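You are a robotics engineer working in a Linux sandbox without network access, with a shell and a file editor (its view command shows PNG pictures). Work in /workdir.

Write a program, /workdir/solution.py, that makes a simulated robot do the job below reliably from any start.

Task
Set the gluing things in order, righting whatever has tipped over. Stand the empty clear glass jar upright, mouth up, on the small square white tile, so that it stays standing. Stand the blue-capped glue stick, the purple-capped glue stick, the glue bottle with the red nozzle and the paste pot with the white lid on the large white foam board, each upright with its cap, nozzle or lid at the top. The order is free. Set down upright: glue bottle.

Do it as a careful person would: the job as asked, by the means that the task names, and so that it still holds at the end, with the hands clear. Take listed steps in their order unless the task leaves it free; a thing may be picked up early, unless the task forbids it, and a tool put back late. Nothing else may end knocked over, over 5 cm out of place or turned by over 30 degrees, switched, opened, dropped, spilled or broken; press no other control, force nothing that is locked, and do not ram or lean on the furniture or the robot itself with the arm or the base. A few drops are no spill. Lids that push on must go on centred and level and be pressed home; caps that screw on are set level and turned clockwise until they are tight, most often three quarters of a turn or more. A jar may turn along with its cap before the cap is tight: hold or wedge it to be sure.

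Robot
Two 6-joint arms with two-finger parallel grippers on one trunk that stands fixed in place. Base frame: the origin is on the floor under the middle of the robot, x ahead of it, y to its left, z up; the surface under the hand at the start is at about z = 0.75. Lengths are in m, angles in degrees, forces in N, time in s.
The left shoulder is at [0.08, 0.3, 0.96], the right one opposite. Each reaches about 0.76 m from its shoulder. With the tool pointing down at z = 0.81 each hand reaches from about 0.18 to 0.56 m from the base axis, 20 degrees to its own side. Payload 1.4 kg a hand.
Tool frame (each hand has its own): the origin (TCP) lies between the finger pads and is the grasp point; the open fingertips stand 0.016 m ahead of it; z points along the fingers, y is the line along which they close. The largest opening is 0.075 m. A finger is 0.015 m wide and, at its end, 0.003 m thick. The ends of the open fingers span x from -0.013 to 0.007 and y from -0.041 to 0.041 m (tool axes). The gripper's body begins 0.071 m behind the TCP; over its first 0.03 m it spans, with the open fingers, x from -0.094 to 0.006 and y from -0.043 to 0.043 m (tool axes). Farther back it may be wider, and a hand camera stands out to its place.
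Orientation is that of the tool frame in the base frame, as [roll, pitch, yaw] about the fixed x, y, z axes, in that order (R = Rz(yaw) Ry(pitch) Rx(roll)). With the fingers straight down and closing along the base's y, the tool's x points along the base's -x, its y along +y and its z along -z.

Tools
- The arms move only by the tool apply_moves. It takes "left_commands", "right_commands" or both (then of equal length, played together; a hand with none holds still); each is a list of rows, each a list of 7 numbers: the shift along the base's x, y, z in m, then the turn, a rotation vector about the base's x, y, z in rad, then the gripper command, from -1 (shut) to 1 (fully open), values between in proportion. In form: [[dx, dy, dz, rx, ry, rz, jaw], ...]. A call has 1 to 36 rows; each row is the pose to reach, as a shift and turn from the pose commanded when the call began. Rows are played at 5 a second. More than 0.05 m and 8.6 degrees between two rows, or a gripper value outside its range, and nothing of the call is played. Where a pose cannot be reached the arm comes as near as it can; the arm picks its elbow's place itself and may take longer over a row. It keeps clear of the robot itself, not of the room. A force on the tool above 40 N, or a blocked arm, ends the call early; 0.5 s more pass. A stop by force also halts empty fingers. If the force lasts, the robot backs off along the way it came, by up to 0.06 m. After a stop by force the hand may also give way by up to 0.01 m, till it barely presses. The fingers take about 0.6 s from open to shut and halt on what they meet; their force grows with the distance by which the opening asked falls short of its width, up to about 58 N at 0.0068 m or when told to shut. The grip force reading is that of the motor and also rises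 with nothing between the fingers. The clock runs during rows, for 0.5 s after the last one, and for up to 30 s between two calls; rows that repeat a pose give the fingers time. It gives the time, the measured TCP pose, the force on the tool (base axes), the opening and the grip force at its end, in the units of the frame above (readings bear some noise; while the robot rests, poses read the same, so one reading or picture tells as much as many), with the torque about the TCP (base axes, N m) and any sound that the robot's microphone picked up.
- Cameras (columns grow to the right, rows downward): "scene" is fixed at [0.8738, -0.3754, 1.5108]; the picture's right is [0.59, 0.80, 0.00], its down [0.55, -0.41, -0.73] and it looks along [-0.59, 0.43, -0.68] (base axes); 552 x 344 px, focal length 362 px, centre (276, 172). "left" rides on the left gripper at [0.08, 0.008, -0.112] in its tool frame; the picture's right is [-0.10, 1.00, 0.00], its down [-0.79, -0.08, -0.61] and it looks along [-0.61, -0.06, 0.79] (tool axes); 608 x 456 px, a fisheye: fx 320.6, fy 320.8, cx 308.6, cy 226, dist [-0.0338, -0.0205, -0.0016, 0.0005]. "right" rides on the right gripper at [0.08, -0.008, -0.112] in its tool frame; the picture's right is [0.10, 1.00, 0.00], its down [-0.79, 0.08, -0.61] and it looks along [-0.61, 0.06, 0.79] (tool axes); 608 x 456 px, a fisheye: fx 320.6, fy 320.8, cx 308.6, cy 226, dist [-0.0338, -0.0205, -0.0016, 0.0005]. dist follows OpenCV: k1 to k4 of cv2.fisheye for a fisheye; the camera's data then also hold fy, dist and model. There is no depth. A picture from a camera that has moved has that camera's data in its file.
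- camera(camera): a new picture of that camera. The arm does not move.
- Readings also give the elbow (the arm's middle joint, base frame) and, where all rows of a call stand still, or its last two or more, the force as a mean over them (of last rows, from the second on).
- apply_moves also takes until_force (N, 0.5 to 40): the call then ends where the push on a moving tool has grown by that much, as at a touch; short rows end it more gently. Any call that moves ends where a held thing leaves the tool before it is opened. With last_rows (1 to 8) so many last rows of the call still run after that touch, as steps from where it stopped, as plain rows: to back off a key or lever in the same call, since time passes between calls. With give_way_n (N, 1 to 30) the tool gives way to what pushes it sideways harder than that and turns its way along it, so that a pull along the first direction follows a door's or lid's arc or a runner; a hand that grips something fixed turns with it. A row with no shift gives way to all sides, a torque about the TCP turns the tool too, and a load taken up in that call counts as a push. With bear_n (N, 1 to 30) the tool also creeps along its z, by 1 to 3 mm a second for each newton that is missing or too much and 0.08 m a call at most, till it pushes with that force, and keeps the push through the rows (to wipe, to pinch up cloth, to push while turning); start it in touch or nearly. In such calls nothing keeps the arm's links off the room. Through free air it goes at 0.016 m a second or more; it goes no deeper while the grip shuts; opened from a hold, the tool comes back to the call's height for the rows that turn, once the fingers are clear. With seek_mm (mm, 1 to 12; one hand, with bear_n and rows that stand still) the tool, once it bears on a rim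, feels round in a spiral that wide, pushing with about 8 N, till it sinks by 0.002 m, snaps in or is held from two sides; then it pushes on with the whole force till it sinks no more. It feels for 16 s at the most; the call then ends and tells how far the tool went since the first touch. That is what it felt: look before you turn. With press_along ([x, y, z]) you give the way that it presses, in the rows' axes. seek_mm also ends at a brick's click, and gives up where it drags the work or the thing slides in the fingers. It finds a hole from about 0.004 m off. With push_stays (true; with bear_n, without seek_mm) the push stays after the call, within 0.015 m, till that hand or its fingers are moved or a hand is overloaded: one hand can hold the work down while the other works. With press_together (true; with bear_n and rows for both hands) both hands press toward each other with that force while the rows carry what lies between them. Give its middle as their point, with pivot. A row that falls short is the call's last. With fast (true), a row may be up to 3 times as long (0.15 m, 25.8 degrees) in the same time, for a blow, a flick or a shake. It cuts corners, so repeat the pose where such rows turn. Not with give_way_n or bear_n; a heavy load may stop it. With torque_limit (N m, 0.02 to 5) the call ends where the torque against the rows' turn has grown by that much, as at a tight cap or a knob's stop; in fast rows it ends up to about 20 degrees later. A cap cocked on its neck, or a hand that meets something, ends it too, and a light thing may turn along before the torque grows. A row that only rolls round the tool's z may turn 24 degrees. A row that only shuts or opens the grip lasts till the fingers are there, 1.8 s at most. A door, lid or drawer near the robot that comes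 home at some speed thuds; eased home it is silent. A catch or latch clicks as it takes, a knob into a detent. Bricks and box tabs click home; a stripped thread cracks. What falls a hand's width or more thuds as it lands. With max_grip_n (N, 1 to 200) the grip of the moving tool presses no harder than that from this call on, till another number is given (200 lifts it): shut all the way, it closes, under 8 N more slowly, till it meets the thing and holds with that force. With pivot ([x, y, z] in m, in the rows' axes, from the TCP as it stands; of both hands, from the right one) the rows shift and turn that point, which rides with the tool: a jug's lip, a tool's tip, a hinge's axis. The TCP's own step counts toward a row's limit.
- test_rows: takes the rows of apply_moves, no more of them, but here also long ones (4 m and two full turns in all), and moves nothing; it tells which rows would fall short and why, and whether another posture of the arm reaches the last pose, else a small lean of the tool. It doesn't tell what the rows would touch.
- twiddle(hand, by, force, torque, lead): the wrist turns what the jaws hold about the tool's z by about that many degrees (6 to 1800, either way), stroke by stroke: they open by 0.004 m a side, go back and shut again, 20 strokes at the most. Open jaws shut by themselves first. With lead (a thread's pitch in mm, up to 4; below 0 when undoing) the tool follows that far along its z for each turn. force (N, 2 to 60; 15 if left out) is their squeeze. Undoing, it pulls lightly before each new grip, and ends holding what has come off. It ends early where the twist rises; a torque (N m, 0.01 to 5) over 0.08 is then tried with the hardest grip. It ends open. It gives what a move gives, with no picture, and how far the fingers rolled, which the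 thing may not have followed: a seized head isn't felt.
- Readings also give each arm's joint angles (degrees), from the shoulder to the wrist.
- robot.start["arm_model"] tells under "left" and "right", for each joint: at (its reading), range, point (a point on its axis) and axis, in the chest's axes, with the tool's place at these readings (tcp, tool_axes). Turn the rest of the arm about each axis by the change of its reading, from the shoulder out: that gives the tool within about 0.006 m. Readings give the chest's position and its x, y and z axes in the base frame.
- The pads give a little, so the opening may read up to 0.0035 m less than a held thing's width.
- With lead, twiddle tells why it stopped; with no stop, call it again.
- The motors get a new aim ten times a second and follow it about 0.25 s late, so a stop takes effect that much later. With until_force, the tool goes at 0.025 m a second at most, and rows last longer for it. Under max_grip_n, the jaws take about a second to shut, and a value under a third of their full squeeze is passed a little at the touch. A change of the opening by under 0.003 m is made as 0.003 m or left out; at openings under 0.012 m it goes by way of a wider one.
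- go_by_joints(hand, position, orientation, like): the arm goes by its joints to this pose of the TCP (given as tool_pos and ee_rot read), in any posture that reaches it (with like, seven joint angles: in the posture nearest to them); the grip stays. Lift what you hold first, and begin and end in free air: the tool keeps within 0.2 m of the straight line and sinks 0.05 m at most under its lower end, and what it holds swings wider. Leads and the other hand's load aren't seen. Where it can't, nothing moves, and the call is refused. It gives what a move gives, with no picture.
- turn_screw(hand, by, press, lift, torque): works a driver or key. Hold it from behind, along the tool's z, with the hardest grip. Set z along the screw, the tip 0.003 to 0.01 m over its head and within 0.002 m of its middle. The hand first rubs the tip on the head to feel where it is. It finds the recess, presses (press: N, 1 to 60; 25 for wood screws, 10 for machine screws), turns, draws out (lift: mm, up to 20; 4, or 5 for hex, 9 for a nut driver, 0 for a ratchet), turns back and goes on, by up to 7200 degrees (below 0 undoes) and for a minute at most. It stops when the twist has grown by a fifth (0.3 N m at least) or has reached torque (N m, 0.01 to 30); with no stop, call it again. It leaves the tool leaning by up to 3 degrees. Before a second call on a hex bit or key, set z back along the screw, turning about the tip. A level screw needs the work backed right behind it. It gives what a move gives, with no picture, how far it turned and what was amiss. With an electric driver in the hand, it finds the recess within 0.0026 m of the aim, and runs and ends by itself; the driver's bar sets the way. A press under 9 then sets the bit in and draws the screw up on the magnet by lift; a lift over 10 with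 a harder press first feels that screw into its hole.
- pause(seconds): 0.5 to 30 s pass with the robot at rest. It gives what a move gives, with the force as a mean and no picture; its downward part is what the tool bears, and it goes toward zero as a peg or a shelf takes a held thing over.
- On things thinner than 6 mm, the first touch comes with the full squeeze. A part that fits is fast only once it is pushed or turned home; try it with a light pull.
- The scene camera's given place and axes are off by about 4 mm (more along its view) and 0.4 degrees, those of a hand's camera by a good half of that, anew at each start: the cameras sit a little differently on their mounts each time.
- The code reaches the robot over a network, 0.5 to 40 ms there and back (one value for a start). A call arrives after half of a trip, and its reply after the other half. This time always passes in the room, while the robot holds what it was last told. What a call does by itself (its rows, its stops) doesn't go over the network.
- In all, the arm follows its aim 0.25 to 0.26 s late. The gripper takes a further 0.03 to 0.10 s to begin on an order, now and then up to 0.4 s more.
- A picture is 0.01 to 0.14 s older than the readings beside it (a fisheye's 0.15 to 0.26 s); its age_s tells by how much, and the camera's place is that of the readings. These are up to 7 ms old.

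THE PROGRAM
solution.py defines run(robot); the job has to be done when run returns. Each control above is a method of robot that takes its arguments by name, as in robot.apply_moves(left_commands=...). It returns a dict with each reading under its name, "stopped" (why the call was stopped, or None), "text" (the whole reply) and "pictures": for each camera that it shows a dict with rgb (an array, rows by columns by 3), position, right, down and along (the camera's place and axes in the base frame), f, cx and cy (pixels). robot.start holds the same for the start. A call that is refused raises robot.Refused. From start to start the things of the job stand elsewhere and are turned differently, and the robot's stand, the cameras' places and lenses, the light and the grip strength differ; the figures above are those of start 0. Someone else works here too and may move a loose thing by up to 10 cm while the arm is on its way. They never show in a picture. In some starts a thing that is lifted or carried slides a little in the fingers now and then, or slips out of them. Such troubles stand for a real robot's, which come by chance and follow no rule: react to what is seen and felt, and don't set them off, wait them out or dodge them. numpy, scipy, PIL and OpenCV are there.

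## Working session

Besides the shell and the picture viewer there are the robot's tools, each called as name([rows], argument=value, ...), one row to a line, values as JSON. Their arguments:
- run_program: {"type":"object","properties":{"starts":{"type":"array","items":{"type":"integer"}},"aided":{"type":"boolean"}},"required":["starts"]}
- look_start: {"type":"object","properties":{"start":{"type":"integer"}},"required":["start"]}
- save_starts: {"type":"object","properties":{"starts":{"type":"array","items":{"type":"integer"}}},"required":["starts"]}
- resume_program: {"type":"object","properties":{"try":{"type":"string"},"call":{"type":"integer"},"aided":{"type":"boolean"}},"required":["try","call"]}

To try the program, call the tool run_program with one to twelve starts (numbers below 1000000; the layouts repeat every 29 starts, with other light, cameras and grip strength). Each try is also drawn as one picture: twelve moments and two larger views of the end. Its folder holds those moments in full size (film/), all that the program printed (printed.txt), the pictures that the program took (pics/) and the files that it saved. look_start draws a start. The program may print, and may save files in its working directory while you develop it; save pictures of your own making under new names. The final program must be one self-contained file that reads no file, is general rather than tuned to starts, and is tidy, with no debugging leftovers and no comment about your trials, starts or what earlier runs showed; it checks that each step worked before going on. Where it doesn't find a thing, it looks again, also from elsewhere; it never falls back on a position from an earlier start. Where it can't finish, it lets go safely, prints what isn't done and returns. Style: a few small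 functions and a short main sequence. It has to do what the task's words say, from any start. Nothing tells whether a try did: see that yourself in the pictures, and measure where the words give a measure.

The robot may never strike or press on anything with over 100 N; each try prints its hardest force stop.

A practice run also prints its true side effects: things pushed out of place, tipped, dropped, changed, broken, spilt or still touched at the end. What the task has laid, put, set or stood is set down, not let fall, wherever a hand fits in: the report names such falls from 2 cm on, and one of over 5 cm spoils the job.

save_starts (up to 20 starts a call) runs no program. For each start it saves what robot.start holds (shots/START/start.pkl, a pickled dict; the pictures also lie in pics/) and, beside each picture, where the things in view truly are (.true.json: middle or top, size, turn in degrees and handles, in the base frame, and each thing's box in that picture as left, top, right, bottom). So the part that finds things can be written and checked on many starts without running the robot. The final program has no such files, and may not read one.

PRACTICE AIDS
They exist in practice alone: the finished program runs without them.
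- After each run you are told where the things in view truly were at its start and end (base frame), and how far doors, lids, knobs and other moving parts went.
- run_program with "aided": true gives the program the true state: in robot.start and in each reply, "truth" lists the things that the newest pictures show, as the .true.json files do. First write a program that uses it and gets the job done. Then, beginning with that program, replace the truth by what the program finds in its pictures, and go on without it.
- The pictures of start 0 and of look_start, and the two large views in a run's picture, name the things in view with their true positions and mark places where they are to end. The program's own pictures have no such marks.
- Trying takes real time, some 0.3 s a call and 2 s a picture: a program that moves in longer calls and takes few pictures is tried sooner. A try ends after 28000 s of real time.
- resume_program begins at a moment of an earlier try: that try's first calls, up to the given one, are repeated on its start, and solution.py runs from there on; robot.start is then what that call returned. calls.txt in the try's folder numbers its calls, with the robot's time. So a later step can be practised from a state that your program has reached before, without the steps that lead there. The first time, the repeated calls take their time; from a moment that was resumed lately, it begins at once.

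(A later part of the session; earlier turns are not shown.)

```bash
cd /workdir/dev; cat p2_vision.py
```

```text
# ---------------------------------------------------------------- pictures

COLOURS = ("white", "solid", "glass", "red", "purple", "blue", "green", "detail")
HUES = {"red": -1, "purple": 60, "blue": 133, "green": -142}
FIXED = 1e-5
PLACE_SPREAD = [0.1, 0.1, FIXED, 0.3, FIXED, FIXED]     # a thing at rest is free only in x, y and heading
EDGE = 1.5          # pixels on either side of an edge at which colours are compared


def ramp(value, low, high):
    return ((value - low) / (high - low)).clip(0, 1)


def colour_maps(rgb, table_pixels):
    """For each of COLOURS, how much each pixel looks like it. The table's wood sets the balance."""
    logs = np.log(cv2.GaussianBlur(rgb.astype(np.float32), (0, 0), 0.8) + 4)
    tones = np.dstack([logs[..., 0] - logs[..., 1], logs[..., 2] - logs[..., 1], logs[..., 1]])
    wood = tones[table_pixels]
    warmth = wood[:, 0] - wood[:, 1]
    wood = wood[(warmth > 0.2) & (warmth < 0.6) & (wood[:, 2] > 4.2)]
    red, blue, light = np.moveaxis(tones - np.median(wood, 0), -1, 0)
    pale, green = (blue - red) / 0.45, -(red + 0.8 * blue)
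    chroma = np.hypot(red + 0.21, blue - 0.24)
    hue = np.arctan2(blue - 0.24, red + 0.21)
    not_wood = np.maximum(ramp(pale, 0.1, 0.9), ramp(abs(green), 0.12, 0.4))
    maps = {"white": ramp(pale.clip(0, 1) + 1.5 * light.clip(-0.3, 0.5), 0, 1.6) * ramp(chroma, 0.6, 0.35),
            "solid": not_wood * (0.7 + 0.6 * ramp(light, 0.45, -0.25)),
            "glass": green.clip(-0.03, 0.1) / 0.07 - light.clip(-0.5, 0.4),
            "detail": np.tanh((logs - cv2.GaussianBlur(logs, (0, 0), 3)).mean(2) / 0.03)}
    foreign = (abs(green - 0.04) > 0.16) | (abs(pale - 0.3) > 1.1) | (light < -1.1)
    maps["glass"][cv2.dilate(cv2.medianBlur(foreign.astype(np.uint8), 3), np.ones((5, 5))) > 0] = np.nan
    for name, angle in HUES.items():
        tinted = ramp(abs(wrap(hue - angle * DEG)), 38 * DEG, 20 * DEG) * ramp(chroma, 0.15, 0.65)
        maps[name] = cv2.dilate(tinted, cv2.getStructuringElement(cv2.MORPH_CROSS, (3, 3)))
    return np.stack([maps[name] for name in COLOURS]).astype(np.float32)


class View:
    """A picture, from an arm's camera or (arm None) from the scene camera."""

    def __init__(self, picture, arm, arms):
        self.arm, self.dist = arm, picture.get("dist")
        self.focal = np.array([picture["f"], picture.get("fy", picture["f"])])
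        self.centre = np.array([picture["cx"], picture["cy"]])
        axes = Rotation.from_matrix(np.array([picture[k] for k in ("right", "down", "along")]).T)
        self.given = self.eye, self.axes = np.array(picture["position"]), axes.as_matrix()
        self.tool = arm.tool if arm else None
        self.brightness = cv2.GaussianBlur(picture["rgb"].max(2), (0, 0), 0.7)
        self.robot = self.robot_mask(picture["rgb"].shape[:2], arms)
        spots = self.project(grid(np.arange(0.25, 0.8, 0.01), np.arange(-0.6, 0.6, 0.01), [TABLE]))
        spots = spots[((spots > 0) & (spots < self.robot.shape[::-1])).all(1)].astype(int)
        self.maps = colour_maps(picture["rgb"], (spots[:, 1], spots[:, 0]))
        self.place(np.zeros(6))

    def robot_mask(self, size, arms):
        """The pixels that show the robot itself or lie outside a fisheye's circle."""
        mask = np.zeros(size, np.uint8)
        if self.arm:
            mask[np.hypot(*(np.indices(size)[::-1] - self.centre[:, None, None])) > 308] = 1
            edge = np.array([[7, 0, 17], [7, 4, 17], [-13, 0, 17], [7, 25, -45], [7, 25, -71], [7, 0, -71],
                             [-35, 0, -20], [-97, 0, -47]]) / 1000 + [0, self.arm.opening / 2, 0]
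            palm = grid([-0.097, 0.007], [-0.05, 0, 0.05], [-0.052, -0.1])
            for piece in (edge, edge * [1, -1, 1], palm):
                corners = self.project(self.tool[0] + piece @ self.tool[1].T).astype(np.int32)
                cv2.fillConvexPoly(mask, cv2.convexHull(corners), 1)
            return cv2.dilate(mask, np.ones((11, 11)))
        for arm in arms:
            centres, radii = arm_balls(arm.sign, arm.pose)
            sizes = (radii + 0.01) * self.focal[0] / np.linalg.norm(centres - self.eye, axis=1)
            for (u, v), size in zip(self.project(centres).astype(int).tolist(), sizes):
                cv2.circle(mask, (u, v), int(size), 1, -1)
        return mask

    def place(self, error):
        """Put the camera where it truly was, given the arm's errors and its own shift and turn."""
        self.error, (eye, axes) = error, self.given
        if self.arm:
            tcp, tool_axes = self.arm.corrected(*self.tool)
            eye, axes = tcp + tool_axes @ self.arm.camera, tool_axes @ self.tool[1].T @ axes
            self.slopes = joint_slopes(self.arm.sign, *self.tool, eye)
        self.eye, self.axes = changed((eye, axes), error)

    def project(self, points):
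        local = (points - self.eye) @ self.axes
        if self.dist is None:
            return local[..., :2] / local[..., 2:].clip(0.01) * self.focal + self.centre
        off_axis = np.hypot(local[..., 0], local[..., 1]) + 1e-9
        angle = np.arctan2(off_axis, local[..., 2]).clip(0, 1.4)
        bent = angle * np.polyval([*self.dist[::-1], 1], angle ** 2)
        return local[..., :2] * (bent / off_axis)[..., None] * self.focal + self.centre

    def covering(self, things, but=None):
        """This view, from now on without the pixels that show the robot, the supports' edges or these things.

        Where the thing left out stands before another, its own colours still count.
        """
        masks = np.zeros((2,) + self.robot.shape, np.uint8)
        for name in sorted(things, key=lambda name: (name in SUPPORTS, -np.linalg.norm(middle(things[name]) - self.eye))):
            for part in SHAPES[name] if name != "jar" else ():
                hull = cv2.convexHull(self.project(to_world(things[name], rims(part))).round().astype(np.int32))
                for mask in masks if name != but else masks[:name not in SUPPORTS]:
                    cv2.polylines(mask, [hull], True, int(name != but), 16 if name == but else 6)
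                    if name not in SUPPORTS:
                        cv2.fillConvexPoly(mask, hull, int(name != but))
        self.blind = np.where(masks | self.robot, np.float32("nan"), np.float32(0))
        return self

    def sample(self, colour, points):
        """A colour map's values at points in space; NaN where the picture doesn't show them."""
        pixels, values = self.project(points), self.maps[COLOURS.index(colour)] + self.blind[int(colour in ("solid", "glass"))]
        return map_coordinates(values, [pixels[..., 1], pixels[..., 0]], order=1, cval=np.nan)

    def shows(self, colour, points):
        return np.isfinite(self.sample("solid" if colour == "glass" else colour, points))


def outline(part, poses, eye, count=48):
    """A part's outline seen from the eye: points, outward directions, and the length each stands for.

    Hidden points have length 0; the inner half of a glass's mouth has a negative one.
    """
    count *= 2 if part.power > 9 else 1
    angles = (np.arange(count) + 0.5) * 2 * np.pi / count
    foot, head = ring(part, 0, angles), ring(part, 1, angles)
    along = (ring(part, 0, angles + 1e-3) - foot) * 2e3 * np.pi / count
    axes = frame(poses)
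    eye = np.einsum("nji,nj->ni", axes, eye - poses[:, :3])[:, None]
    facing = dot(eye - foot, np.cross(along, head - foot + 1e-6 * UP)) > 0
    points, tangents, lengths = [], [], []
    skip = 2 if part.foot > 0.02 else 4
    for end, rim in enumerate((foot, head)):
        if part.rims[end]:
            shown = 1.0 * (facing != ((eye[..., 2] > part.high) if end else (eye[..., 2] < part.low)))
            if end and part.colour == "glass":
                shown = 2 * shown - 1
            if part.low == part.high:
                shown *= eye[..., 2] > part.high
            points.append(rim[::skip] + 0 * eye)
            tangents.append(along[::skip] * skip + 0 * eye)
            lengths.append(shown[:, ::skip])
    turning = np.diff(facing.astype(int), prepend=facing[:, -1:])
    steps = int(np.ceil((part.high - part.low) * count / 0.3))
    for k in (turning.argmax(1), turning.argmin(1)) if steps else ():
        side = (head - foot)[k][:, None]
        points.append(foot[k][:, None] + (np.arange(steps)[:, None] + 0.5) / steps * side)
        tangents.append(np.repeat(side / steps, steps, 1))
        lengths.append(np.repeat(turning.any(1, keepdims=True), steps, 1))
    points, tangents, lengths = (np.concatenate(v, 1) for v in (points, tangents, lengths))
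    outward = np.cross(tangents, unit(points - eye))
    lengths = lengths * np.linalg.norm(outward, axis=-1)
    outward = unit(outward) * np.sign(dot(outward, points - (part.low + part.high) / 2 * UP))[..., None]
    return to_world(poses, points), outward @ axes.swapaxes(1, 2), lengths


def find_edges(view, name, pose, reach):
    """Search `reach` pixels across a thing's outline for its edges.

    Each row tells that a point of the thing (3 numbers) should lie in a plane through the
    camera (its normal in the camera's axes, 3 numbers), with what weight, and its part's number.
    """
    offsets = np.arange(-reach - EDGE, reach + EDGE + 0.1, 0.5)
    span, rows = int(4 * EDGE), []
    for number, part in enumerate(SHAPES[name]):
        points, outward, lengths = (v[0] for v in outline(part, pose[None], view.eye))
        pixel = np.linalg.norm(points - view.eye, axis=1, keepdims=True) / view.focal[0]
        across = view.sample(part.colour, points[:, None] + (outward * pixel)[:, None] * offsets[:, None])
        contrast = np.nan_to_num(across[:, :-span] - across[:, span:]) * np.sign(lengths)[:, None]
        at = offsets[:-span] + EDGE
        best = (contrast * (1 - 0.3 * (at / reach) ** 2)).argmax(1)
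        strength = contrast[np.arange(len(best)), best]
        peak = (contrast - 0.6 * strength[:, None]).clip(0) * (abs(at - at[best, None]) <= 2)
        miss = (peak @ at / (peak.sum(1) + 1e-9))[:, None]
        weights = ramp(strength, 0.05, 0.4) * np.sqrt((abs(lengths) / pixel[:, 0] / 4).clip(0, 1))
        weights *= np.isfinite(across[:, len(offsets) // 2]) * (0.5 if part.colour == "solid" else 1)
        normals = (outward - unit(points - view.eye) * miss / view.focal[0]) @ view.axes
        rows.append(np.c_[(points - pose[:3]) @ frame(pose), normals, weights, 0 * weights + number][weights > 0])
    return np.vstack(rows)


def edge_equations(view, edges, pose, reach, swell=np.zeros(4)):
    """Weighted rows: how each edge's miss changes with the camera's shift and turn (6 numbers), the
    thing's pose (6) and its parts' swell (4), and the miss itself in pixels. Stray edges count little."""
    points = to_world(pose, edges[:, :3])
    rays = points - view.eye
    push = edges[:, 3:6] @ view.axes.T * view.focal[0] / np.linalg.norm(rays, axis=1, keepdims=True)
    part = edges[:, 7:] == np.arange(4)
    miss, lever = dot(push, rays) + part @ swell, np.cross(points - pose[:3], push)
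    hinges = np.c_[UP, frame(pose)[:, 1], [np.cos(pose[3]), np.sin(pose[3]), 0]]
    rows = np.c_[-push, np.cross(push, rays), push, lever @ hinges, part, miss]
    return rows * (edges[:, 6] / np.hypot(1, miss / max(reach / 5, 0.8)))[:, None]


def newton_step(slopes, misses, strayed, spread):
    """The change that best cuts the misses and keeps the unknowns within their spread."""
    return -np.linalg.solve(slopes.T @ slopes + np.diag(spread ** -2.0), slopes.T @ misses + strayed / spread ** 2)


def camera_shift(views):
    """How far a hand's camera sits off its given place, from where its views show the open fingertips."""
    view, brightness = views[0], np.percentile([view.brightness for view in views], 75, axis=0)
    tcp, axes = view.arm.corrected(*view.tool)
    expected, tips = view.project(tcp + FINGERTIPS @ axes.T), []
    for left, top in expected.round().astype(int) - 16:
        window = brightness[top:top + 33, left:left + 33]
        dark = window <= np.percentile(window, [5, 70]).mean()
        dark[-1] = True
        pieces = cv2.connectedComponents(dark.astype(np.uint8))[1]
        rows, columns = np.nonzero(pieces == pieces[-1, 0])
        tips.append([left + columns[rows <= rows.min() + 3].mean(), top + rows.min()])
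    slopes = [(view.project(tcp + (FINGERTIPS - step) @ axes.T) - expected).ravel() for step in np.eye(3) / 1000]
    return newton_step(1000 * np.transpose(slopes), (expected - tips).ravel(), np.zeros(3), np.full(3, 0.003))


def calibrate(views, arms, things, reaches, doubt=2.5 * DEG):
    """Fit the joints' offsets (off by about `doubt`), each view's own small error and the things' poses."""
    own = [[0.001] * 3 + [0.2 * DEG] * 3 if view.arm else [0.005] * 3 + [0.4 * DEG] * 3 for view in views]
    spread = np.concatenate([[doubt] * 12, *own, PLACE_SPREAD * len(things)])
    first_thing = 12 + 6 * len(views)
    x = np.concatenate([arm.offsets for arm in arms] + [view.error for view in views] + list(things.values()))
    expected = np.r_[x[:12], np.zeros(6 * len(views)), x[first_thing:]]
    drift = np.zeros((6, len(x)))       # the offsets leave the TCP within some millimetres of its reading
    for i, arm in enumerate(arms):
        usual = np.array([0.42, 0.2 * arm.sign, 0.82, 0, np.pi, 0])
        drift[3 * i:, 6 * i:][:3, :6] = joint_slopes(arm.sign, usual[:3], frame(usual), usual[:3])[:3] / 0.004
    for view in views:
        view.place(view.error)
    for reach in reaches:
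        found = [(i, k, name, find_edges(view.covering(things, but=name), name, things[name], reach))
                 for i, view in enumerate(views) for k, name in enumerate(things)]
        for _ in range(4):
            slopes, misses = [drift], [drift @ x]
            for i, k, name, edges in found:
                rows = 0.5 * edge_equations(views[i], edges, things[name], reach)
                slope = np.zeros((len(rows), len(x)))
                slope[:, 12 + 6 * i:][:, :6] = rows[:, :6]
                slope[:, first_thing + 6 * k:][:, :6] = rows[:, 6:12]
                if views[i].arm:
                    slope[:, 6 * arms.index(views[i].arm):][:, :6] = rows[:, :6] @ views[i].slopes
                slopes.append(slope)
                misses.append(rows[:, -1])
            x = x + newton_step(np.vstack(slopes), np.concatenate(misses), x - expected, spread)
            arms[0].offsets, arms[1].offsets = x[:6], x[6:12]
            for view, error in zip(views, x[12:first_thing].reshape(-1, 6)):
                view.place(error)
            things.update(zip(things, x[first_thing:].reshape(-1, 6)))
```

```bash
cd /workdir/dev; cat p3_plan.py p4_find.py
```

```text
# ---------------------------------------------------------------- planning

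CELL = 0.01
CORNER = np.array([-0.1, -0.9])
CELLS = CORNER + CELL * grid(np.arange(120), np.arange(180)).reshape(120, 180, 2)
HOVER = 0.075       # how far the hand stands back from a thing before and after holding it
LIFT = 0.04         # how high a thing is carried
BLOCKED = 1000      # costs from here on mean that a pose can't be had


class World:
    """What is known of the table: the things' poses, and how high it is elsewhere."""

    def __init__(self):
        self.things = {}
        self.bare = np.zeros(CELLS.shape[:2], bool)
        self.relief = np.full(CELLS.shape[:2], 0.93)

    def without(self, name):
        return {other: pose for other, pose in self.things.items() if other != name}

    def height(self, points):
        cell = np.round((points[..., :2] - CORNER) / CELL).astype(int).clip(0, np.array(self.relief.shape) - 1)
        return self.relief[cell[..., 0], cell[..., 1]]

    def depth_on(self, support, points):
        """How far inside a support's edge points lie."""
        part, pose = SHAPES[support][0], self.things[support]
        local = (points[..., :2] - pose[:2]) @ frame(pose)[:2, :2]
        return (part.foot * np.array([part.flat, 1]) - abs(local)).min(-1)

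    def floor(self, points):
        """The height of the table or support under points."""
        level = np.full(points.shape[:-1], TABLE)
        for support in SUPPORTS:
            if support in self.things:
                level[self.depth_on(support, points) > 0] = TABLE + SHAPES[support][0].high
        return level

    def at_rest(self, name, pose):
        """About where a thing comes to rest that is let go at a pose: standing or lying, whichever is nearer."""
        tilt = np.round(pose[4] / (np.pi / 2)) * np.pi / 2
        height = self.floor(pose[None, :3])[0] + (tilt != 0) * lying_height(name)
        return np.r_[pose[:2], height, pose[3], tilt, 0]

    def gaps(self, points, radii, ignore=None):
        """Free space round balls; the ground is known better than the things, so it may be nearer."""
        gap = points[..., 2] - self.height(points) + 0.005
        for name, pose in self.without(ignore).items():
            if name not in SUPPORTS:
                gap = np.minimum(gap, distance_to(name, pose, points))
        return gap - radii


def awkwardness(gap, slack=1.0):
    """The cost of a pose with this much free space and this far from the joints' limits."""
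    lack = (0.005 - gap).clip(0) / 0.02 + np.maximum(5 * DEG - slack, 0) / (20 * DEG)
    cost = 6 * np.exp(-gap.clip(0) / 0.01) + 2 * np.exp(-np.maximum(slack, 0) / (12 * DEG))
    return cost + BLOCKED * ((lack > 0) + lack)


def pose_cost(world, arm, poses, ignore=None):
    """Awkwardness of hand poses."""
    slack = linkage(arm.sign, poses[..., :3], frame(poses))[2]
    gap = np.zeros_like(slack)
    gap[slack > 0] = world.gaps(*arm_balls(arm.sign, poses[slack > 0]), ignore).min(-1)
    return awkwardness(gap, slack)


def route(world, arm, goal, load=None):
    """Poses along a short, roomy curve to a goal. The hand's load, if any, stays low and over free ground."""
    held = load and (to_world(world.things[load], skin(load)) - arm.pose[:3]) @ frame(arm.pose)

    def costs(poses):
        cost = 1 + pose_cost(world, arm, poses, load)
        if load:
            points = to_world(poses, held)
            cost += awkwardness(world.gaps(points, 0, load).min(-1))
            cost += 100 * abs(points[..., 2].min(-1) - TABLE - LIFT) + 5 * (world.height(points) > TABLE + 0.01).any(-1)
        return cost

    u = np.linspace(0, 1, 40)[:, None]
    bezier = np.array([1, 3, 3, 1]) * u ** np.arange(4) * (1 - u) ** np.arange(3, -1, -1)
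    spread = np.array([0.1, 0.1, 0.03, 0.4, 0.05, 0.05] if load else [0.1, 0.1, 0.12, 0.5, 0.4, 0.1])
    best = np.linspace(arm.pose, goal, 4)
    allowed = max(BLOCKED, 1.05 * costs(best[[0, 3]]).max())
    for attempt in range(25):
        knots = np.repeat(best[None], 40, 0)
        noise = RNG.normal(size=(39, 2, 6)) + RNG.normal(size=(39, 1, 6))
        knots[1:, 1:3] += RNG.random((39, 1, 1)) ** 2 * spread * noise
        knots[1:, 1:3, 2] = np.maximum(knots[1:, 1:3, 2], best[[0, 3], 2].min())
        ways = bezier @ knots
        cost = costs(ways[:, 1:])
        choice = (cost * (stride(np.diff(ways, axis=1)) + 0.001)).sum(-1).argmin()
        best = knots[choice]
        if attempt >= 4 and cost[choice].max() < allowed:
            return ways[choice]
    raise Trouble("found no clear way")


def travel(world, arm, goal):
    arm.follow(route(world, arm, goal), 0.15)


TILTS = np.arange(0, 360, 5) * DEG      # the hand's tilt against that of the thing it holds
HEADINGS = np.arange(-165, 166, 15) * DEG


def alike(name, pose):
    """The poses, alike to the eye, in which a hand of the same heading and lean can hold a thing."""
    if is_upright(pose) and name != "bottle":
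        return poses_at(pose[:3], HEADINGS)
    leans = 0.0 if name == "bottle" else np.arange(-40, 41, 5) * DEG
    return np.vstack([poses_at(pose[:3], wrap(pose[3] + half * np.pi), pose[4] * (-1) ** half, leans)
                      for half in (0, 1)])


def hand_for(poses, tilt, grip):
    """The hand's poses for holding a thing at poses."""
    hand = shifted(poses, grip.height)
    hand[..., 4] = (hand[..., 4] + tilt) % (2 * np.pi)
    return shifted(hand, -grip.depth)


def hold_costs(world, arms, name, poses, grip):
    """Cost of taking or leaving a thing at each of the poses, by arm and tilt: [pose, arm, tilt]."""
    hands = hand_for(np.repeat(poses[:, None], len(TILTS), 1), TILTS, grip)
    pitch = np.pi - hands[..., 4]
    fits = (pitch > -45 * DEG) & (pitch < 75 * DEG) & (abs(hands[..., 3]) < 170 * DEG)
    palm = to_world(hand_for(np.zeros((len(TILTS), 6)), TILTS, grip), PALM[:, :3])
    fits &= (distance_to(name, np.zeros(6), palm) - PALM[:, 3]).min(-1) > 0.004
    costs = np.full((len(poses), len(arms), len(TILTS)), np.inf)
    for i, arm in enumerate(arms):
        stages = np.stack([hands[fits], shifted(hands[fits], -HOVER), shifted(hands[fits], up=LIFT)])
        cost = pose_cost(world, arm, stages, name)
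        cost = cost.max(0) + 0.5 * cost.mean(0)
        costs[:, i][fits] = cost + 0.8 * (pitch[fits] - 20 * DEG) ** 2
    return costs


def roominess_cost(world, name, poses):
    """Cost of the room that a thing itself has at poses."""
    points = to_world(poses, skin(name))
    points[..., 2] = points[..., 2].clip(TABLE + 0.02)
    gap = world.gaps(points, 0, name).min(-1)
    return awkwardness(gap - 0.004)


def goal_poses(world, name):
    """Upright poses on a thing's support, and how far each is from the thing's own spot."""
    job = JOBS[name]
    support, part = world.things[job.support].copy(), SHAPES[job.support][0]
    support[3] = wrap(2 * support[3]) / 2
    spots = np.zeros((1, 2))
    if job.support == "board":
        spots = np.vstack([job.spot, grid([-0.04, 0, 0.04], np.linspace(-0.075, 0.075, 5))])
    places = to_world(support, np.c_[spots, np.full(len(spots), part.high)])
    poses = poses_at(places, HEADINGS)
    away = np.repeat(np.linalg.norm(spots - job.spot, axis=1), len(HEADINGS))
    return poses, 15 * away + roominess_cost(world, name, poses)


def resting_poses(world, name):
    """Poses on the bare table, clear of everything, in which a thing can wait for a new grip."""
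    pose = world.things[name]
    places = grid(np.arange(0.25, 0.6, 0.03), np.arange(-0.6, 0.6, 0.03), TABLE, HEADINGS[::2], 0, 0)
    if not is_upright(pose):
        places[:, 2] += lying_height(name)
        places = shifted(np.vstack([places + [0, 0, 0, 0, turn, 0] for turn in (np.pi / 2, -np.pi / 2)]), -0.04)
    away = np.linalg.norm(places[:, :2] - pose[:2], axis=1)
    points = to_world(places, skin(name) * [1.8, 1.8, 1])
    bare = (world.height(points) < TABLE + 0.001).all(-1) & (away < 0.4)
    return places[bare], 4 * away[bare] + roominess_cost(world, name, places[bare])


Plan = namedtuple("Plan", "cost name arm grip tilt source target final")


def plan_move(world, arms, name):
    """The best way to take a thing to its goal or, where one grip can't do that, part of the way."""
    source = alike(name, world.things[name])
    grips = JOBS[name].upright if is_upright(source[0]) else JOBS[name].lying
    goals, goal_cost = goal_poses(world, name)
    leave = hold_costs(world, arms, name, goals, grips[0]) + goal_cost[:, None, None]

    def best(grip, targets, costs, final):
        take = hold_costs(world, arms, name, source, grip)
        total = take.min(0) + costs + 3 * grips.index(grip)
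        target, arm, tilt = np.unravel_index(total.argmin(), total.shape)
        start = (take[:, arm, tilt] + 0.3 * abs(source[:, 3] - targets[target, 3])).argmin()
        return Plan(total.min(), name, arms[arm], grip, TILTS[tilt], source[start], targets[target], final)

    plans = [best(grips[0], goals, leave, True)]
    if plans[0].cost > 12:
        rests, rest_cost = resting_poses(world, name)
        at_rest = hold_costs(world, arms, name, rests, grips[0])
        rest_cost += 4 + (at_rest + leave.min(0)).min((1, 2))
        fair = rest_cost < BLOCKED
        rests, rest_cost = rests[fair], rest_cost[fair]
        for grip in grips:
            if len(rests) and plans[-1].cost > 12:
                costs = at_rest[fair] if grip is grips[0] else hold_costs(world, arms, name, rests, grip)
                plans.append(best(grip, rests, costs + rest_cost[:, None, None], False))
    return min(plans, key=lambda plan: plan.cost)


def lookouts(world, arm, point, count):
    """Up to `count` unlike hand poses from which the camera sees a point clear of the fingers."""
    choices = grid([0.25, 0.3, 0.36, 0.44, 0.52], HEADINGS, np.pi - np.arange(-20, 41, 10) * DEG)
    poses = np.c_[np.tile(point, (len(choices), 1)), choices[:, 1:], np.zeros(len(choices))]
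    sight = choices[:, :1] * [-np.sin(20 * DEG), 0, np.cos(20 * DEG)] + CAMERA
    poses[:, :3] = to_world(poses, -sight[:, None])[:, 0]
    cost, chosen = pose_cost(world, arm, shifted(poses, up=-0.015)) + 5 * choices[:, 0], []
    cost += pose_cost(world, arm, poses) + 0.5 * abs(poses[:, 4] - np.pi)
    while len(chosen) < count and cost.min() < BLOCKED:
        chosen.append(poses[cost.argmin()])
        apart = np.linalg.norm((poses - chosen[-1]) * [6, 6, 6, 1, 1.5, 0], axis=1)
        cost = cost + 4 * np.exp(-apart ** 2)
    return chosen



# ---------------------------------------------------------------- finding things

def likeness(views, name, poses, blur=0.0, unseen=0.0):
    """For each pose, the share of a thing's outline that the views show, if its edges may lie `blur` off.

    What is hidden is left out, or else counts as much as `unseen`.
    """
    totals, shown = {}, {}
    for view in views:
        for part in SHAPES[name]:
            points, outward, lengths = outline(part, poses, view.eye, 16 if blur else 48)
            pixel = np.linalg.norm(points - view.eye, axis=-1) / view.focal[0]
            step = outward * np.minimum(blur + 2.5 * pixel, 0.9 * part.foot)[..., None]
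            inside, outside = view.sample(part.colour, np.stack([points - step, points + step]))
            contrast = np.nan_to_num(((inside - outside) * np.sign(lengths) / 0.3).clip(-1, 1), nan=unseen)
            weights = abs(lengths) / pixel * (unseen > 0 or view.shows(part.colour, points))
            totals[part.colour] = totals.get(part.colour, 0) + dot(contrast, weights)
            shown[part.colour] = shown.get(part.colour, 0) + weights.sum(-1)
    scores = [totals[colour] / (shown[colour] + 20) for colour in totals]
    return (2 * scores[0] + scores[-1]) / 3


def refit(views, name, guess, reaches=(8, 4, 2), spread=PLACE_SPREAD):
    """Fit a pose to the edges near it; `spread` tells how far each of its numbers may be off.

    Each part may swell or shrink by a pixel or two, as blurred edges do.
    """
    x = expected = np.r_[guess, np.zeros(4)]
    for reach in reaches:
        found = [(view, find_edges(view, name, x[:6], reach)) for view in views]
        for _ in range(4):
            rows = np.vstack([edge_equations(view, edges, x[:6], reach, x[6:]) for view, edges in found])
            x = x + newton_step(rows[:, 6:-1], rows[:, -1], x - expected, np.r_[spread, np.ones(4)])
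    return x[:6]


def mouth_first(views, name, pose):
    """A pose, for the lying jar end for end if need be: through its mouth one sees less glass than through its foot."""
    if name != "jar" or is_upright(pose):
        return pose
    disc, length, evidence = grid([-1, 0, 1], [-2, -1, 0, 1, 2], 0) * [0.014, 0.009, 0], SHAPES["jar"][-1].high, 0.1
    for view in views:
        ends = view.sample("glass", np.stack([to_world(shifted(pose, z), disc) for z in (0, length)]))
        shown = np.isfinite(ends).mean(1).min()
        if shown:
            aslant = abs(np.sin(2 * np.arccos(unit(pose[:3] - view.eye) @ frame(pose)[:, 2])))
            evidence += shown * aslant * np.subtract(*np.nanmedian(ends, 1))
    trace("mouth", evidence)
    return pose if evidence > 0 else shifted(pose, length) - [0, 0, 0, 0, np.pi, 0]


def features(name, pose, eye):
    """Points at which a thing keeps its looks whatever lies behind it: its near side or, of glass, the outline."""
    points, angles = [], np.linspace(0, 2 * np.pi, 48, endpoint=False)
    for part in SHAPES[name]:
        if part.colour == "glass":
            edge, outward, lengths = outline(part, pose[None], eye, 128)
            points += [(edge + outward * offset)[lengths != 0] for offset in np.linspace(-0.004, 0.003, 10)]
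        else:
            rings = np.linspace(ring(part, 0, angles), ring(part, 1, angles), int((part.high - part.low) * 500) + 1)
            points.append(to_world(pose, rings[dot((eye - pose[:3]) @ frame(pose) - rings, rings * [1, 1, 0]) > 0]))
    return np.vstack(points)


def slide(name, pose, before, after):
    """How far a held thing, at a pose in one view, has sunk in the fingers by the next, and how well that fits."""
    points, drops = features(name, pose, before.eye), np.arange(45) / 1000
    then = before.covering({}).sample("detail", points)
    points = after.eye + (points[np.isfinite(then)] - before.eye) @ before.axes @ after.axes.T
    now = after.covering({}).sample("detail", points - drops[:, None, None] * UP)
    match = unit(np.nan_to_num(now)) @ unit(then[np.isfinite(then)]) + 0.1 * (drops == 0)
    trace("slide", name, drops[match.argmax()] * 1e3, match.max(), match[0] - 0.1, match[5:].max())
    return drops[match.argmax()], match.max()


def within_reach(points):
    return (points[..., 0] > 0.15) & (np.hypot(points[..., 0] - 0.06, abs(points[..., 1]) - 0.3) < 0.74)


def candidates(world, views, name, centre, radius, lying):
    """Poses round a centre that put a thing's first part where its colour shows."""
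    part = SHAPES[name][0]
    step, halfway = np.clip(0.3 * part.foot, 0.005, 0.02), (part.low + part.high) / 2
    offsets = np.arange(-radius, radius, step)
    places = grid(centre[0] + offsets, centre[1] + offsets, TABLE)
    places = places[(np.linalg.norm(places[:, :2] - centre[:2], axis=1) < radius) & within_reach(places)]
    if name not in SUPPORTS:
        places[:, 2] = world.floor(places)
    elif name == "tile" and "board" in world.things:
        places = places[world.depth_on("board", places) < -0.02]
    places[:, 2] += lying_height(name) if lying else halfway
    around = grid([-1, 0, 1], [-1, 0, 1], 0) * 0.4 * part.foot
    colour = np.array([view.sample(part.colour, places[:, None] + around) for view in views])
    colour = np.nansum(colour, (0, 2)) / (np.isfinite(colour).sum((0, 2)) + 4)
    places = places[np.argsort(-colour)[:150 if part.colour in HUES else 700]]
    turns = 360 if lying else {"board": 180, "bottle": 180, "tile": 90}.get(name, 1)
    return shifted(poses_at(places, np.arange(0, turns, 15) * DEG, lying * np.pi / 2), -halfway), step


def search(world, views, name, near=False):
    """The pose, upright or lying, in which the views show a thing best, and its likeness.

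    With `near`, only the surroundings of its known pose are searched, and that pose is favoured.
    """
    views = [view.covering(world.things, but=name) for view in views]
    centre, radius = (middle(world.things[name]), 0.22) if near else (np.array([0.4, 0.0]), 0.6)
    found = [refit(views, name, world.things[name], (14, 7, 3))] if name in world.things else []
    for lying in (0,) if name in SUPPORTS else (0, 1):
        poses, step = candidates(world, views, name, centre, radius, lying)
        scores = np.concatenate([likeness(views, name, some, 0.7 * step)
                                 for some in np.array_split(poses, len(poses) // 2000 + 1)])
        for _ in range(4):
            best = poses[scores.argmax()]
            found.append(refit(views, name, best))
            apart = np.linalg.norm(to_world(poses, skin(name)[::16]) - to_world(best, skin(name)[::16]), axis=-1)
            scores[apart.max(-1) < 0.03] = -np.inf
    scores = likeness(views, name, np.array(found))
    scores[0] += 0.15 * near
    trace("search", name, near, scores.argmax(), found[scores.argmax()], scores)
    return found[scores.argmax()], scores.max()


def map_table(world, views):
    """Mark where the views show bare wood or a support; anything else may be clutter."""
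    points = np.dstack([CELLS, np.full(CELLS.shape[:2], TABLE)])
    clutter = np.array([view.covering({}).sample("solid", points) for view in views])
    world.bare |= (clutter < 0.4).sum(0) > 0.3 * np.isfinite(clutter).sum(0)
    for name, pose in world.things.items():
        outside = -world.depth_on(name, points) if name in SUPPORTS else distance_to(name, pose, points) - 0.025
        world.bare |= outside < 0.015
    clear = cv2.erode(world.bare.astype(np.uint8), np.ones((3, 3)))
    world.relief = np.where(clear, world.floor(points), TABLE + 0.025)
    world.relief[(CELLS[..., 0] < 0.16) & (abs(CELLS[..., 1]) < 0.46)] = 0.88
```

```bash
cd /workdir/dev; cat tconf.py; cat replay.py; cat tracer.py tail.py; cat rep.py; cat build.sh; ls ../runs
```

```text
from sets import *
def things_at(L,b):
    """replay of the program's belief, from the trace"""
    import re; T=dict(b.things); out={}
    for l in open(L.dir+'/trace.txt'):
        m=re.match(r'(\d+) (sight|search) ([a-z ]+?) (\(|True|False)',l)
        if not m: continue
        P=[np.array([float(x.lstrip('htl')) for x in g.split()]+[0])[:6]*[1,1,1,DEG,DEG,DEG] for g in re.findall(r'\((.*?)\)',l)]
        if m[2]=='sight' and m[3] not in SUPPORTS: T[m[3]]=P[0]
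        out[int(m[1]),m[3]]=dict(T)
    return out
if __name__=='__main__':
  R={}; rng=np.random.default_rng(0)
  for run in sys.argv[1:]:
    L,b,views=surveyed(run); V=lambda i:[v for v in views if v.i<=i and v.arm][-1]; TT=things_at(L,b); T=truth_track(L)
    for i,n,P in traced(L):
        if n not in SUPPORTS and np.linalg.norm(middle(P[1])-middle(T[i][n]))>0.03 and n!='jar': continue
        th=TT[i,n]; sp=STANDING if is_upright(P[0]) and n in JOBS else LYING
        v=[V(i).covering(th,but=n)]; s=likeness(v,n,refit(v,n,P[1],(7,3),sp)[None],unseen=0.35)[0]
        a=rng.random()*7; g=P[1]+np.r_[0.07*np.cos(a),0.07*np.sin(a),0,0,0,0]; v=[V(i).covering({**th,n:g,**({'paint pot':P[1]} if 0 else {})},but=n)]
        f=likeness(v,n,refit(v,n,g,(14,7,3),sp)[None],unseen=0.35)[0]
        R.setdefault(n,[]).append((s,f,run[2:]+':%d'%i))
  for n,r in R.items():
    s,f=np.array([x[:2] for x in r]).T; print(n,len(r),'true',np.percentile(s,[0,5,25,50]),'false',np.percentile(f,[25,50,75,95]),[x[2].replace('start','') for x in r if x[0]<0.28])
import sys,time
from lay import *
from core import *
import core
from tplan import d
class Log:
    """runs/<name>: entries (method, kwargs, reply), pictures filled in from pics/"""
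    def __init__(s,name):
        s.dir='/workdir/runs/'+name; s.log=pickle.load(open(s.dir+'/log.pkl','rb')); s.start=s.log[0][2]; s.n=int(name.split('start')[1])
        s.files=dict(zip([i for i,e in enumerate(s.log) if e[0]=='camera'],sorted(glob.glob(s.dir+'/pics/*.png'),key=lambda f:int(os.path.basename(f).split('_')[0]))[3:]))
        s.truth0=poses(truth(s.n%29))
    def picture(s,i):
        cam=s.log[i][1]['camera']; p=dict(s.log[i][2]['pictures'][cam]); p['rgb']=cv2.imread(s.files[i])[:,:,::-1].copy(); return cam,p
    def views(s,b,upto=None):
        out=[]
        for i,(m,kw,r) in enumerate(s.log[:upto]):
            if 'left_tool_pos' in r:
                for a in b.arms: a.note(r)
            if m=='camera':
                cam,p=s.picture(i); v=View(p,{'left':b.arms[0],'right':b.arms[1]}.get(cam),b.arms); v.rgb=p['rgb']; v.i=i; v.truth=r.get('truth'); out.append(v)
        return out
def draw(v,things,col=(0,255,0),img=None):
    img=v.rgb[:,:,::-1].copy() if img is None else img
    for n,p in things.items():
        for part in SHAPES[n]:
            pts,_,L=outline(part,p[None],v.eye)
            for q in v.project(pts[0][L[0]!=0]):
                if abs(q).max()<2000: cv2.circle(img,(int(round(q[0])),int(round(q[1]))),0,col,-1)
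    return img
def sheet(imgs,path,cols=4,scale=1):
    imgs=[cv2.copyMakeBorder(i,0,456-i.shape[0],0,608-i.shape[1],0) for i in imgs]
    while len(imgs)%cols: imgs.append(0*imgs[0])
    im=np.vstack([np.hstack(imgs[i:i+cols]) for i in range(0,len(imgs),cols)])
    cv2.imwrite('/workdir/view/'+path,cv2.resize(im,None,fx=scale,fy=scale,interpolation=cv2.INTER_AREA))


TRACE = []
def trace(*a):
    def f(v):
        if isinstance(v, np.ndarray) and v.shape == (6,): return '(%.4f %.4f %.4f h%.1f t%.1f l%.0f)' % (*v[:3], *(v[3:] / DEG))
        if isinstance(v, np.ndarray): return np.array2string(v, precision=2, suppress_small=True)
        return '%.4g' % v if isinstance(v, float) else str(v)
    TRACE.append(' '.join(map(f, a)))
    TRACE_TO(TRACE[-1])
TRACE_TO = print


# ================= development only
import pickle, time, traceback
class Recorder:
    def __init__(self, robot):
        self._r, self.start, self.Refused = robot, robot.start, robot.Refused
        self.log = [('start', {}, self.strip(robot.start))]
        self.truth = robot.start.get('truth')
    def strip(self, r):
        r = dict(r)
        r['pictures'] = {c: {k: v for k, v in p.items() if k != 'rgb'} for c, p in (r.get('pictures') or {}).items()}
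        return r
    def __getattr__(self, name):
        def call(**kw):
            r = getattr(self._r, name)(**kw)
            self.log.append((name, kw, self.strip(r)))
            if r.get('stopped'): trace('STOP', r['stopped'])
            return r
        return call
    def save(self):
        pickle.dump(self.log, open('log.pkl', 'wb'))
_run = run
def run(robot):
    global TRACE_TO
    robot = Recorder(robot)
    out = open('trace.txt', 'w')
    TRACE_TO = lambda s: out.write('%d %s\n' % (len(robot.log) - 1, s))
    try:
        _run(robot)
    except Exception:
        print(traceback.format_exc()[-400:])
    finally:
        robot.save(); out.close()
"""rep.py 011 : compact report of runs"""
import sys,glob,re,pickle,numpy as np
for d in sorted(sum([glob.glob('/workdir/runs/%s*'%a) for a in sys.argv[1:]],[])):
    T=[l.rstrip().split(' ',1) for l in open(d+'/trace.txt')]; T=[(int(a[0]),a[1]) for a in T if a[0].isdigit() and len(a)>1]
    P=lambda s:[np.array([float(x.lstrip('htl')) for x in g.split()]) for g in re.findall(r'\((.*?)\)',s)]
    out=[];low=[];held=[];st=[]
    for i,s in T:
        w=s.split(); nm=re.match(r'\w+ ([a-z ]+?) ?(\(|True|False|left|right|\d|$)',s); nm=nm[1].split()[0][:4] if nm else ''
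        if w[0]=='plan': p=P(s); out.append('%d:%s/%s%.0f'%(i,nm,'L' if ' left ' in s else 'R',float(re.search(r'(left|right) (\S+)',s)[2])))
        if w[0] in('TROUBLE','STOP'): out.append('[%d %s]'%(i,s[:70]))
        if w[0]=='sight' and float(w[-1])<0.42: low.append('%d:%s %.2f'%(i,nm,float(w[-1])))
        if w[0]=='search':
            sc=np.array(re.search(r'\[(.*?)(\]|$)',s)[1].split(),float); near='True' in s; k=int(re.search(r'(True|False) (\d+)',s)[2])
            if sc.max()<0.55 or (near and k): low.append('%d:S%s%s %.2f'%(i,nm,'*' if near and k else '',sc.max()))
        if w[0]=='mouth' and abs(float(w[1]))<0.6: low.append('%d:mouth %s'%(i,w[1]))
        if w[0]=='held':
            pass
        if w[0]=='slide' and (float(w[-4])>0 or float(w[-3])<0.4): held.append('%d:%s %smm %.2f/%.2f'%(i,nm,w[-4],float(w[-3]),float(w[-2])))
        if w[0]=='settle': st.append(float(w[1]))
    print(d[14:],' '.join(out)); low and print('   low',', '.join(low)); held and print('   held',', '.join(held))
    st=np.array(st); print('   settles %d, over tol %d, max %.1f'%((st<1.5).sum(),(st>=1.5).sum(),st.max())) if len(st) else 0
#!/bin/bash
# build.sh [dev|final]  -> core.py (all parts + trace) and solution.py
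cd /workdir/dev
cat p1_geometry.py p2_vision.py p3_plan.py p4_*.py p5_*.py > all.py
cat all.py tracer.py > core.py
if [ "$1" = dev ]; then cat core.py tail.py > ../solution.py; elif [ "$1" = final ]; then grep -v '^ *trace(' all.py > ../solution.py; fi
003_start0
004_start0
004_start12
004_start8
005_start12
006_start12
007_start2
007_start5
007_start9
008_start2
008_start23
008_start5
008_start9
009_start0
009_start2
010_start0
010_start1
010_start3
010_start5
011_start1
011_start3
011_start4
011_start6
012_start0
012_start1
012_start10
012_start5
012_start6
012_start7
013_start1
013_start10
013_start11
013_start13
013_start14
013_start15
```

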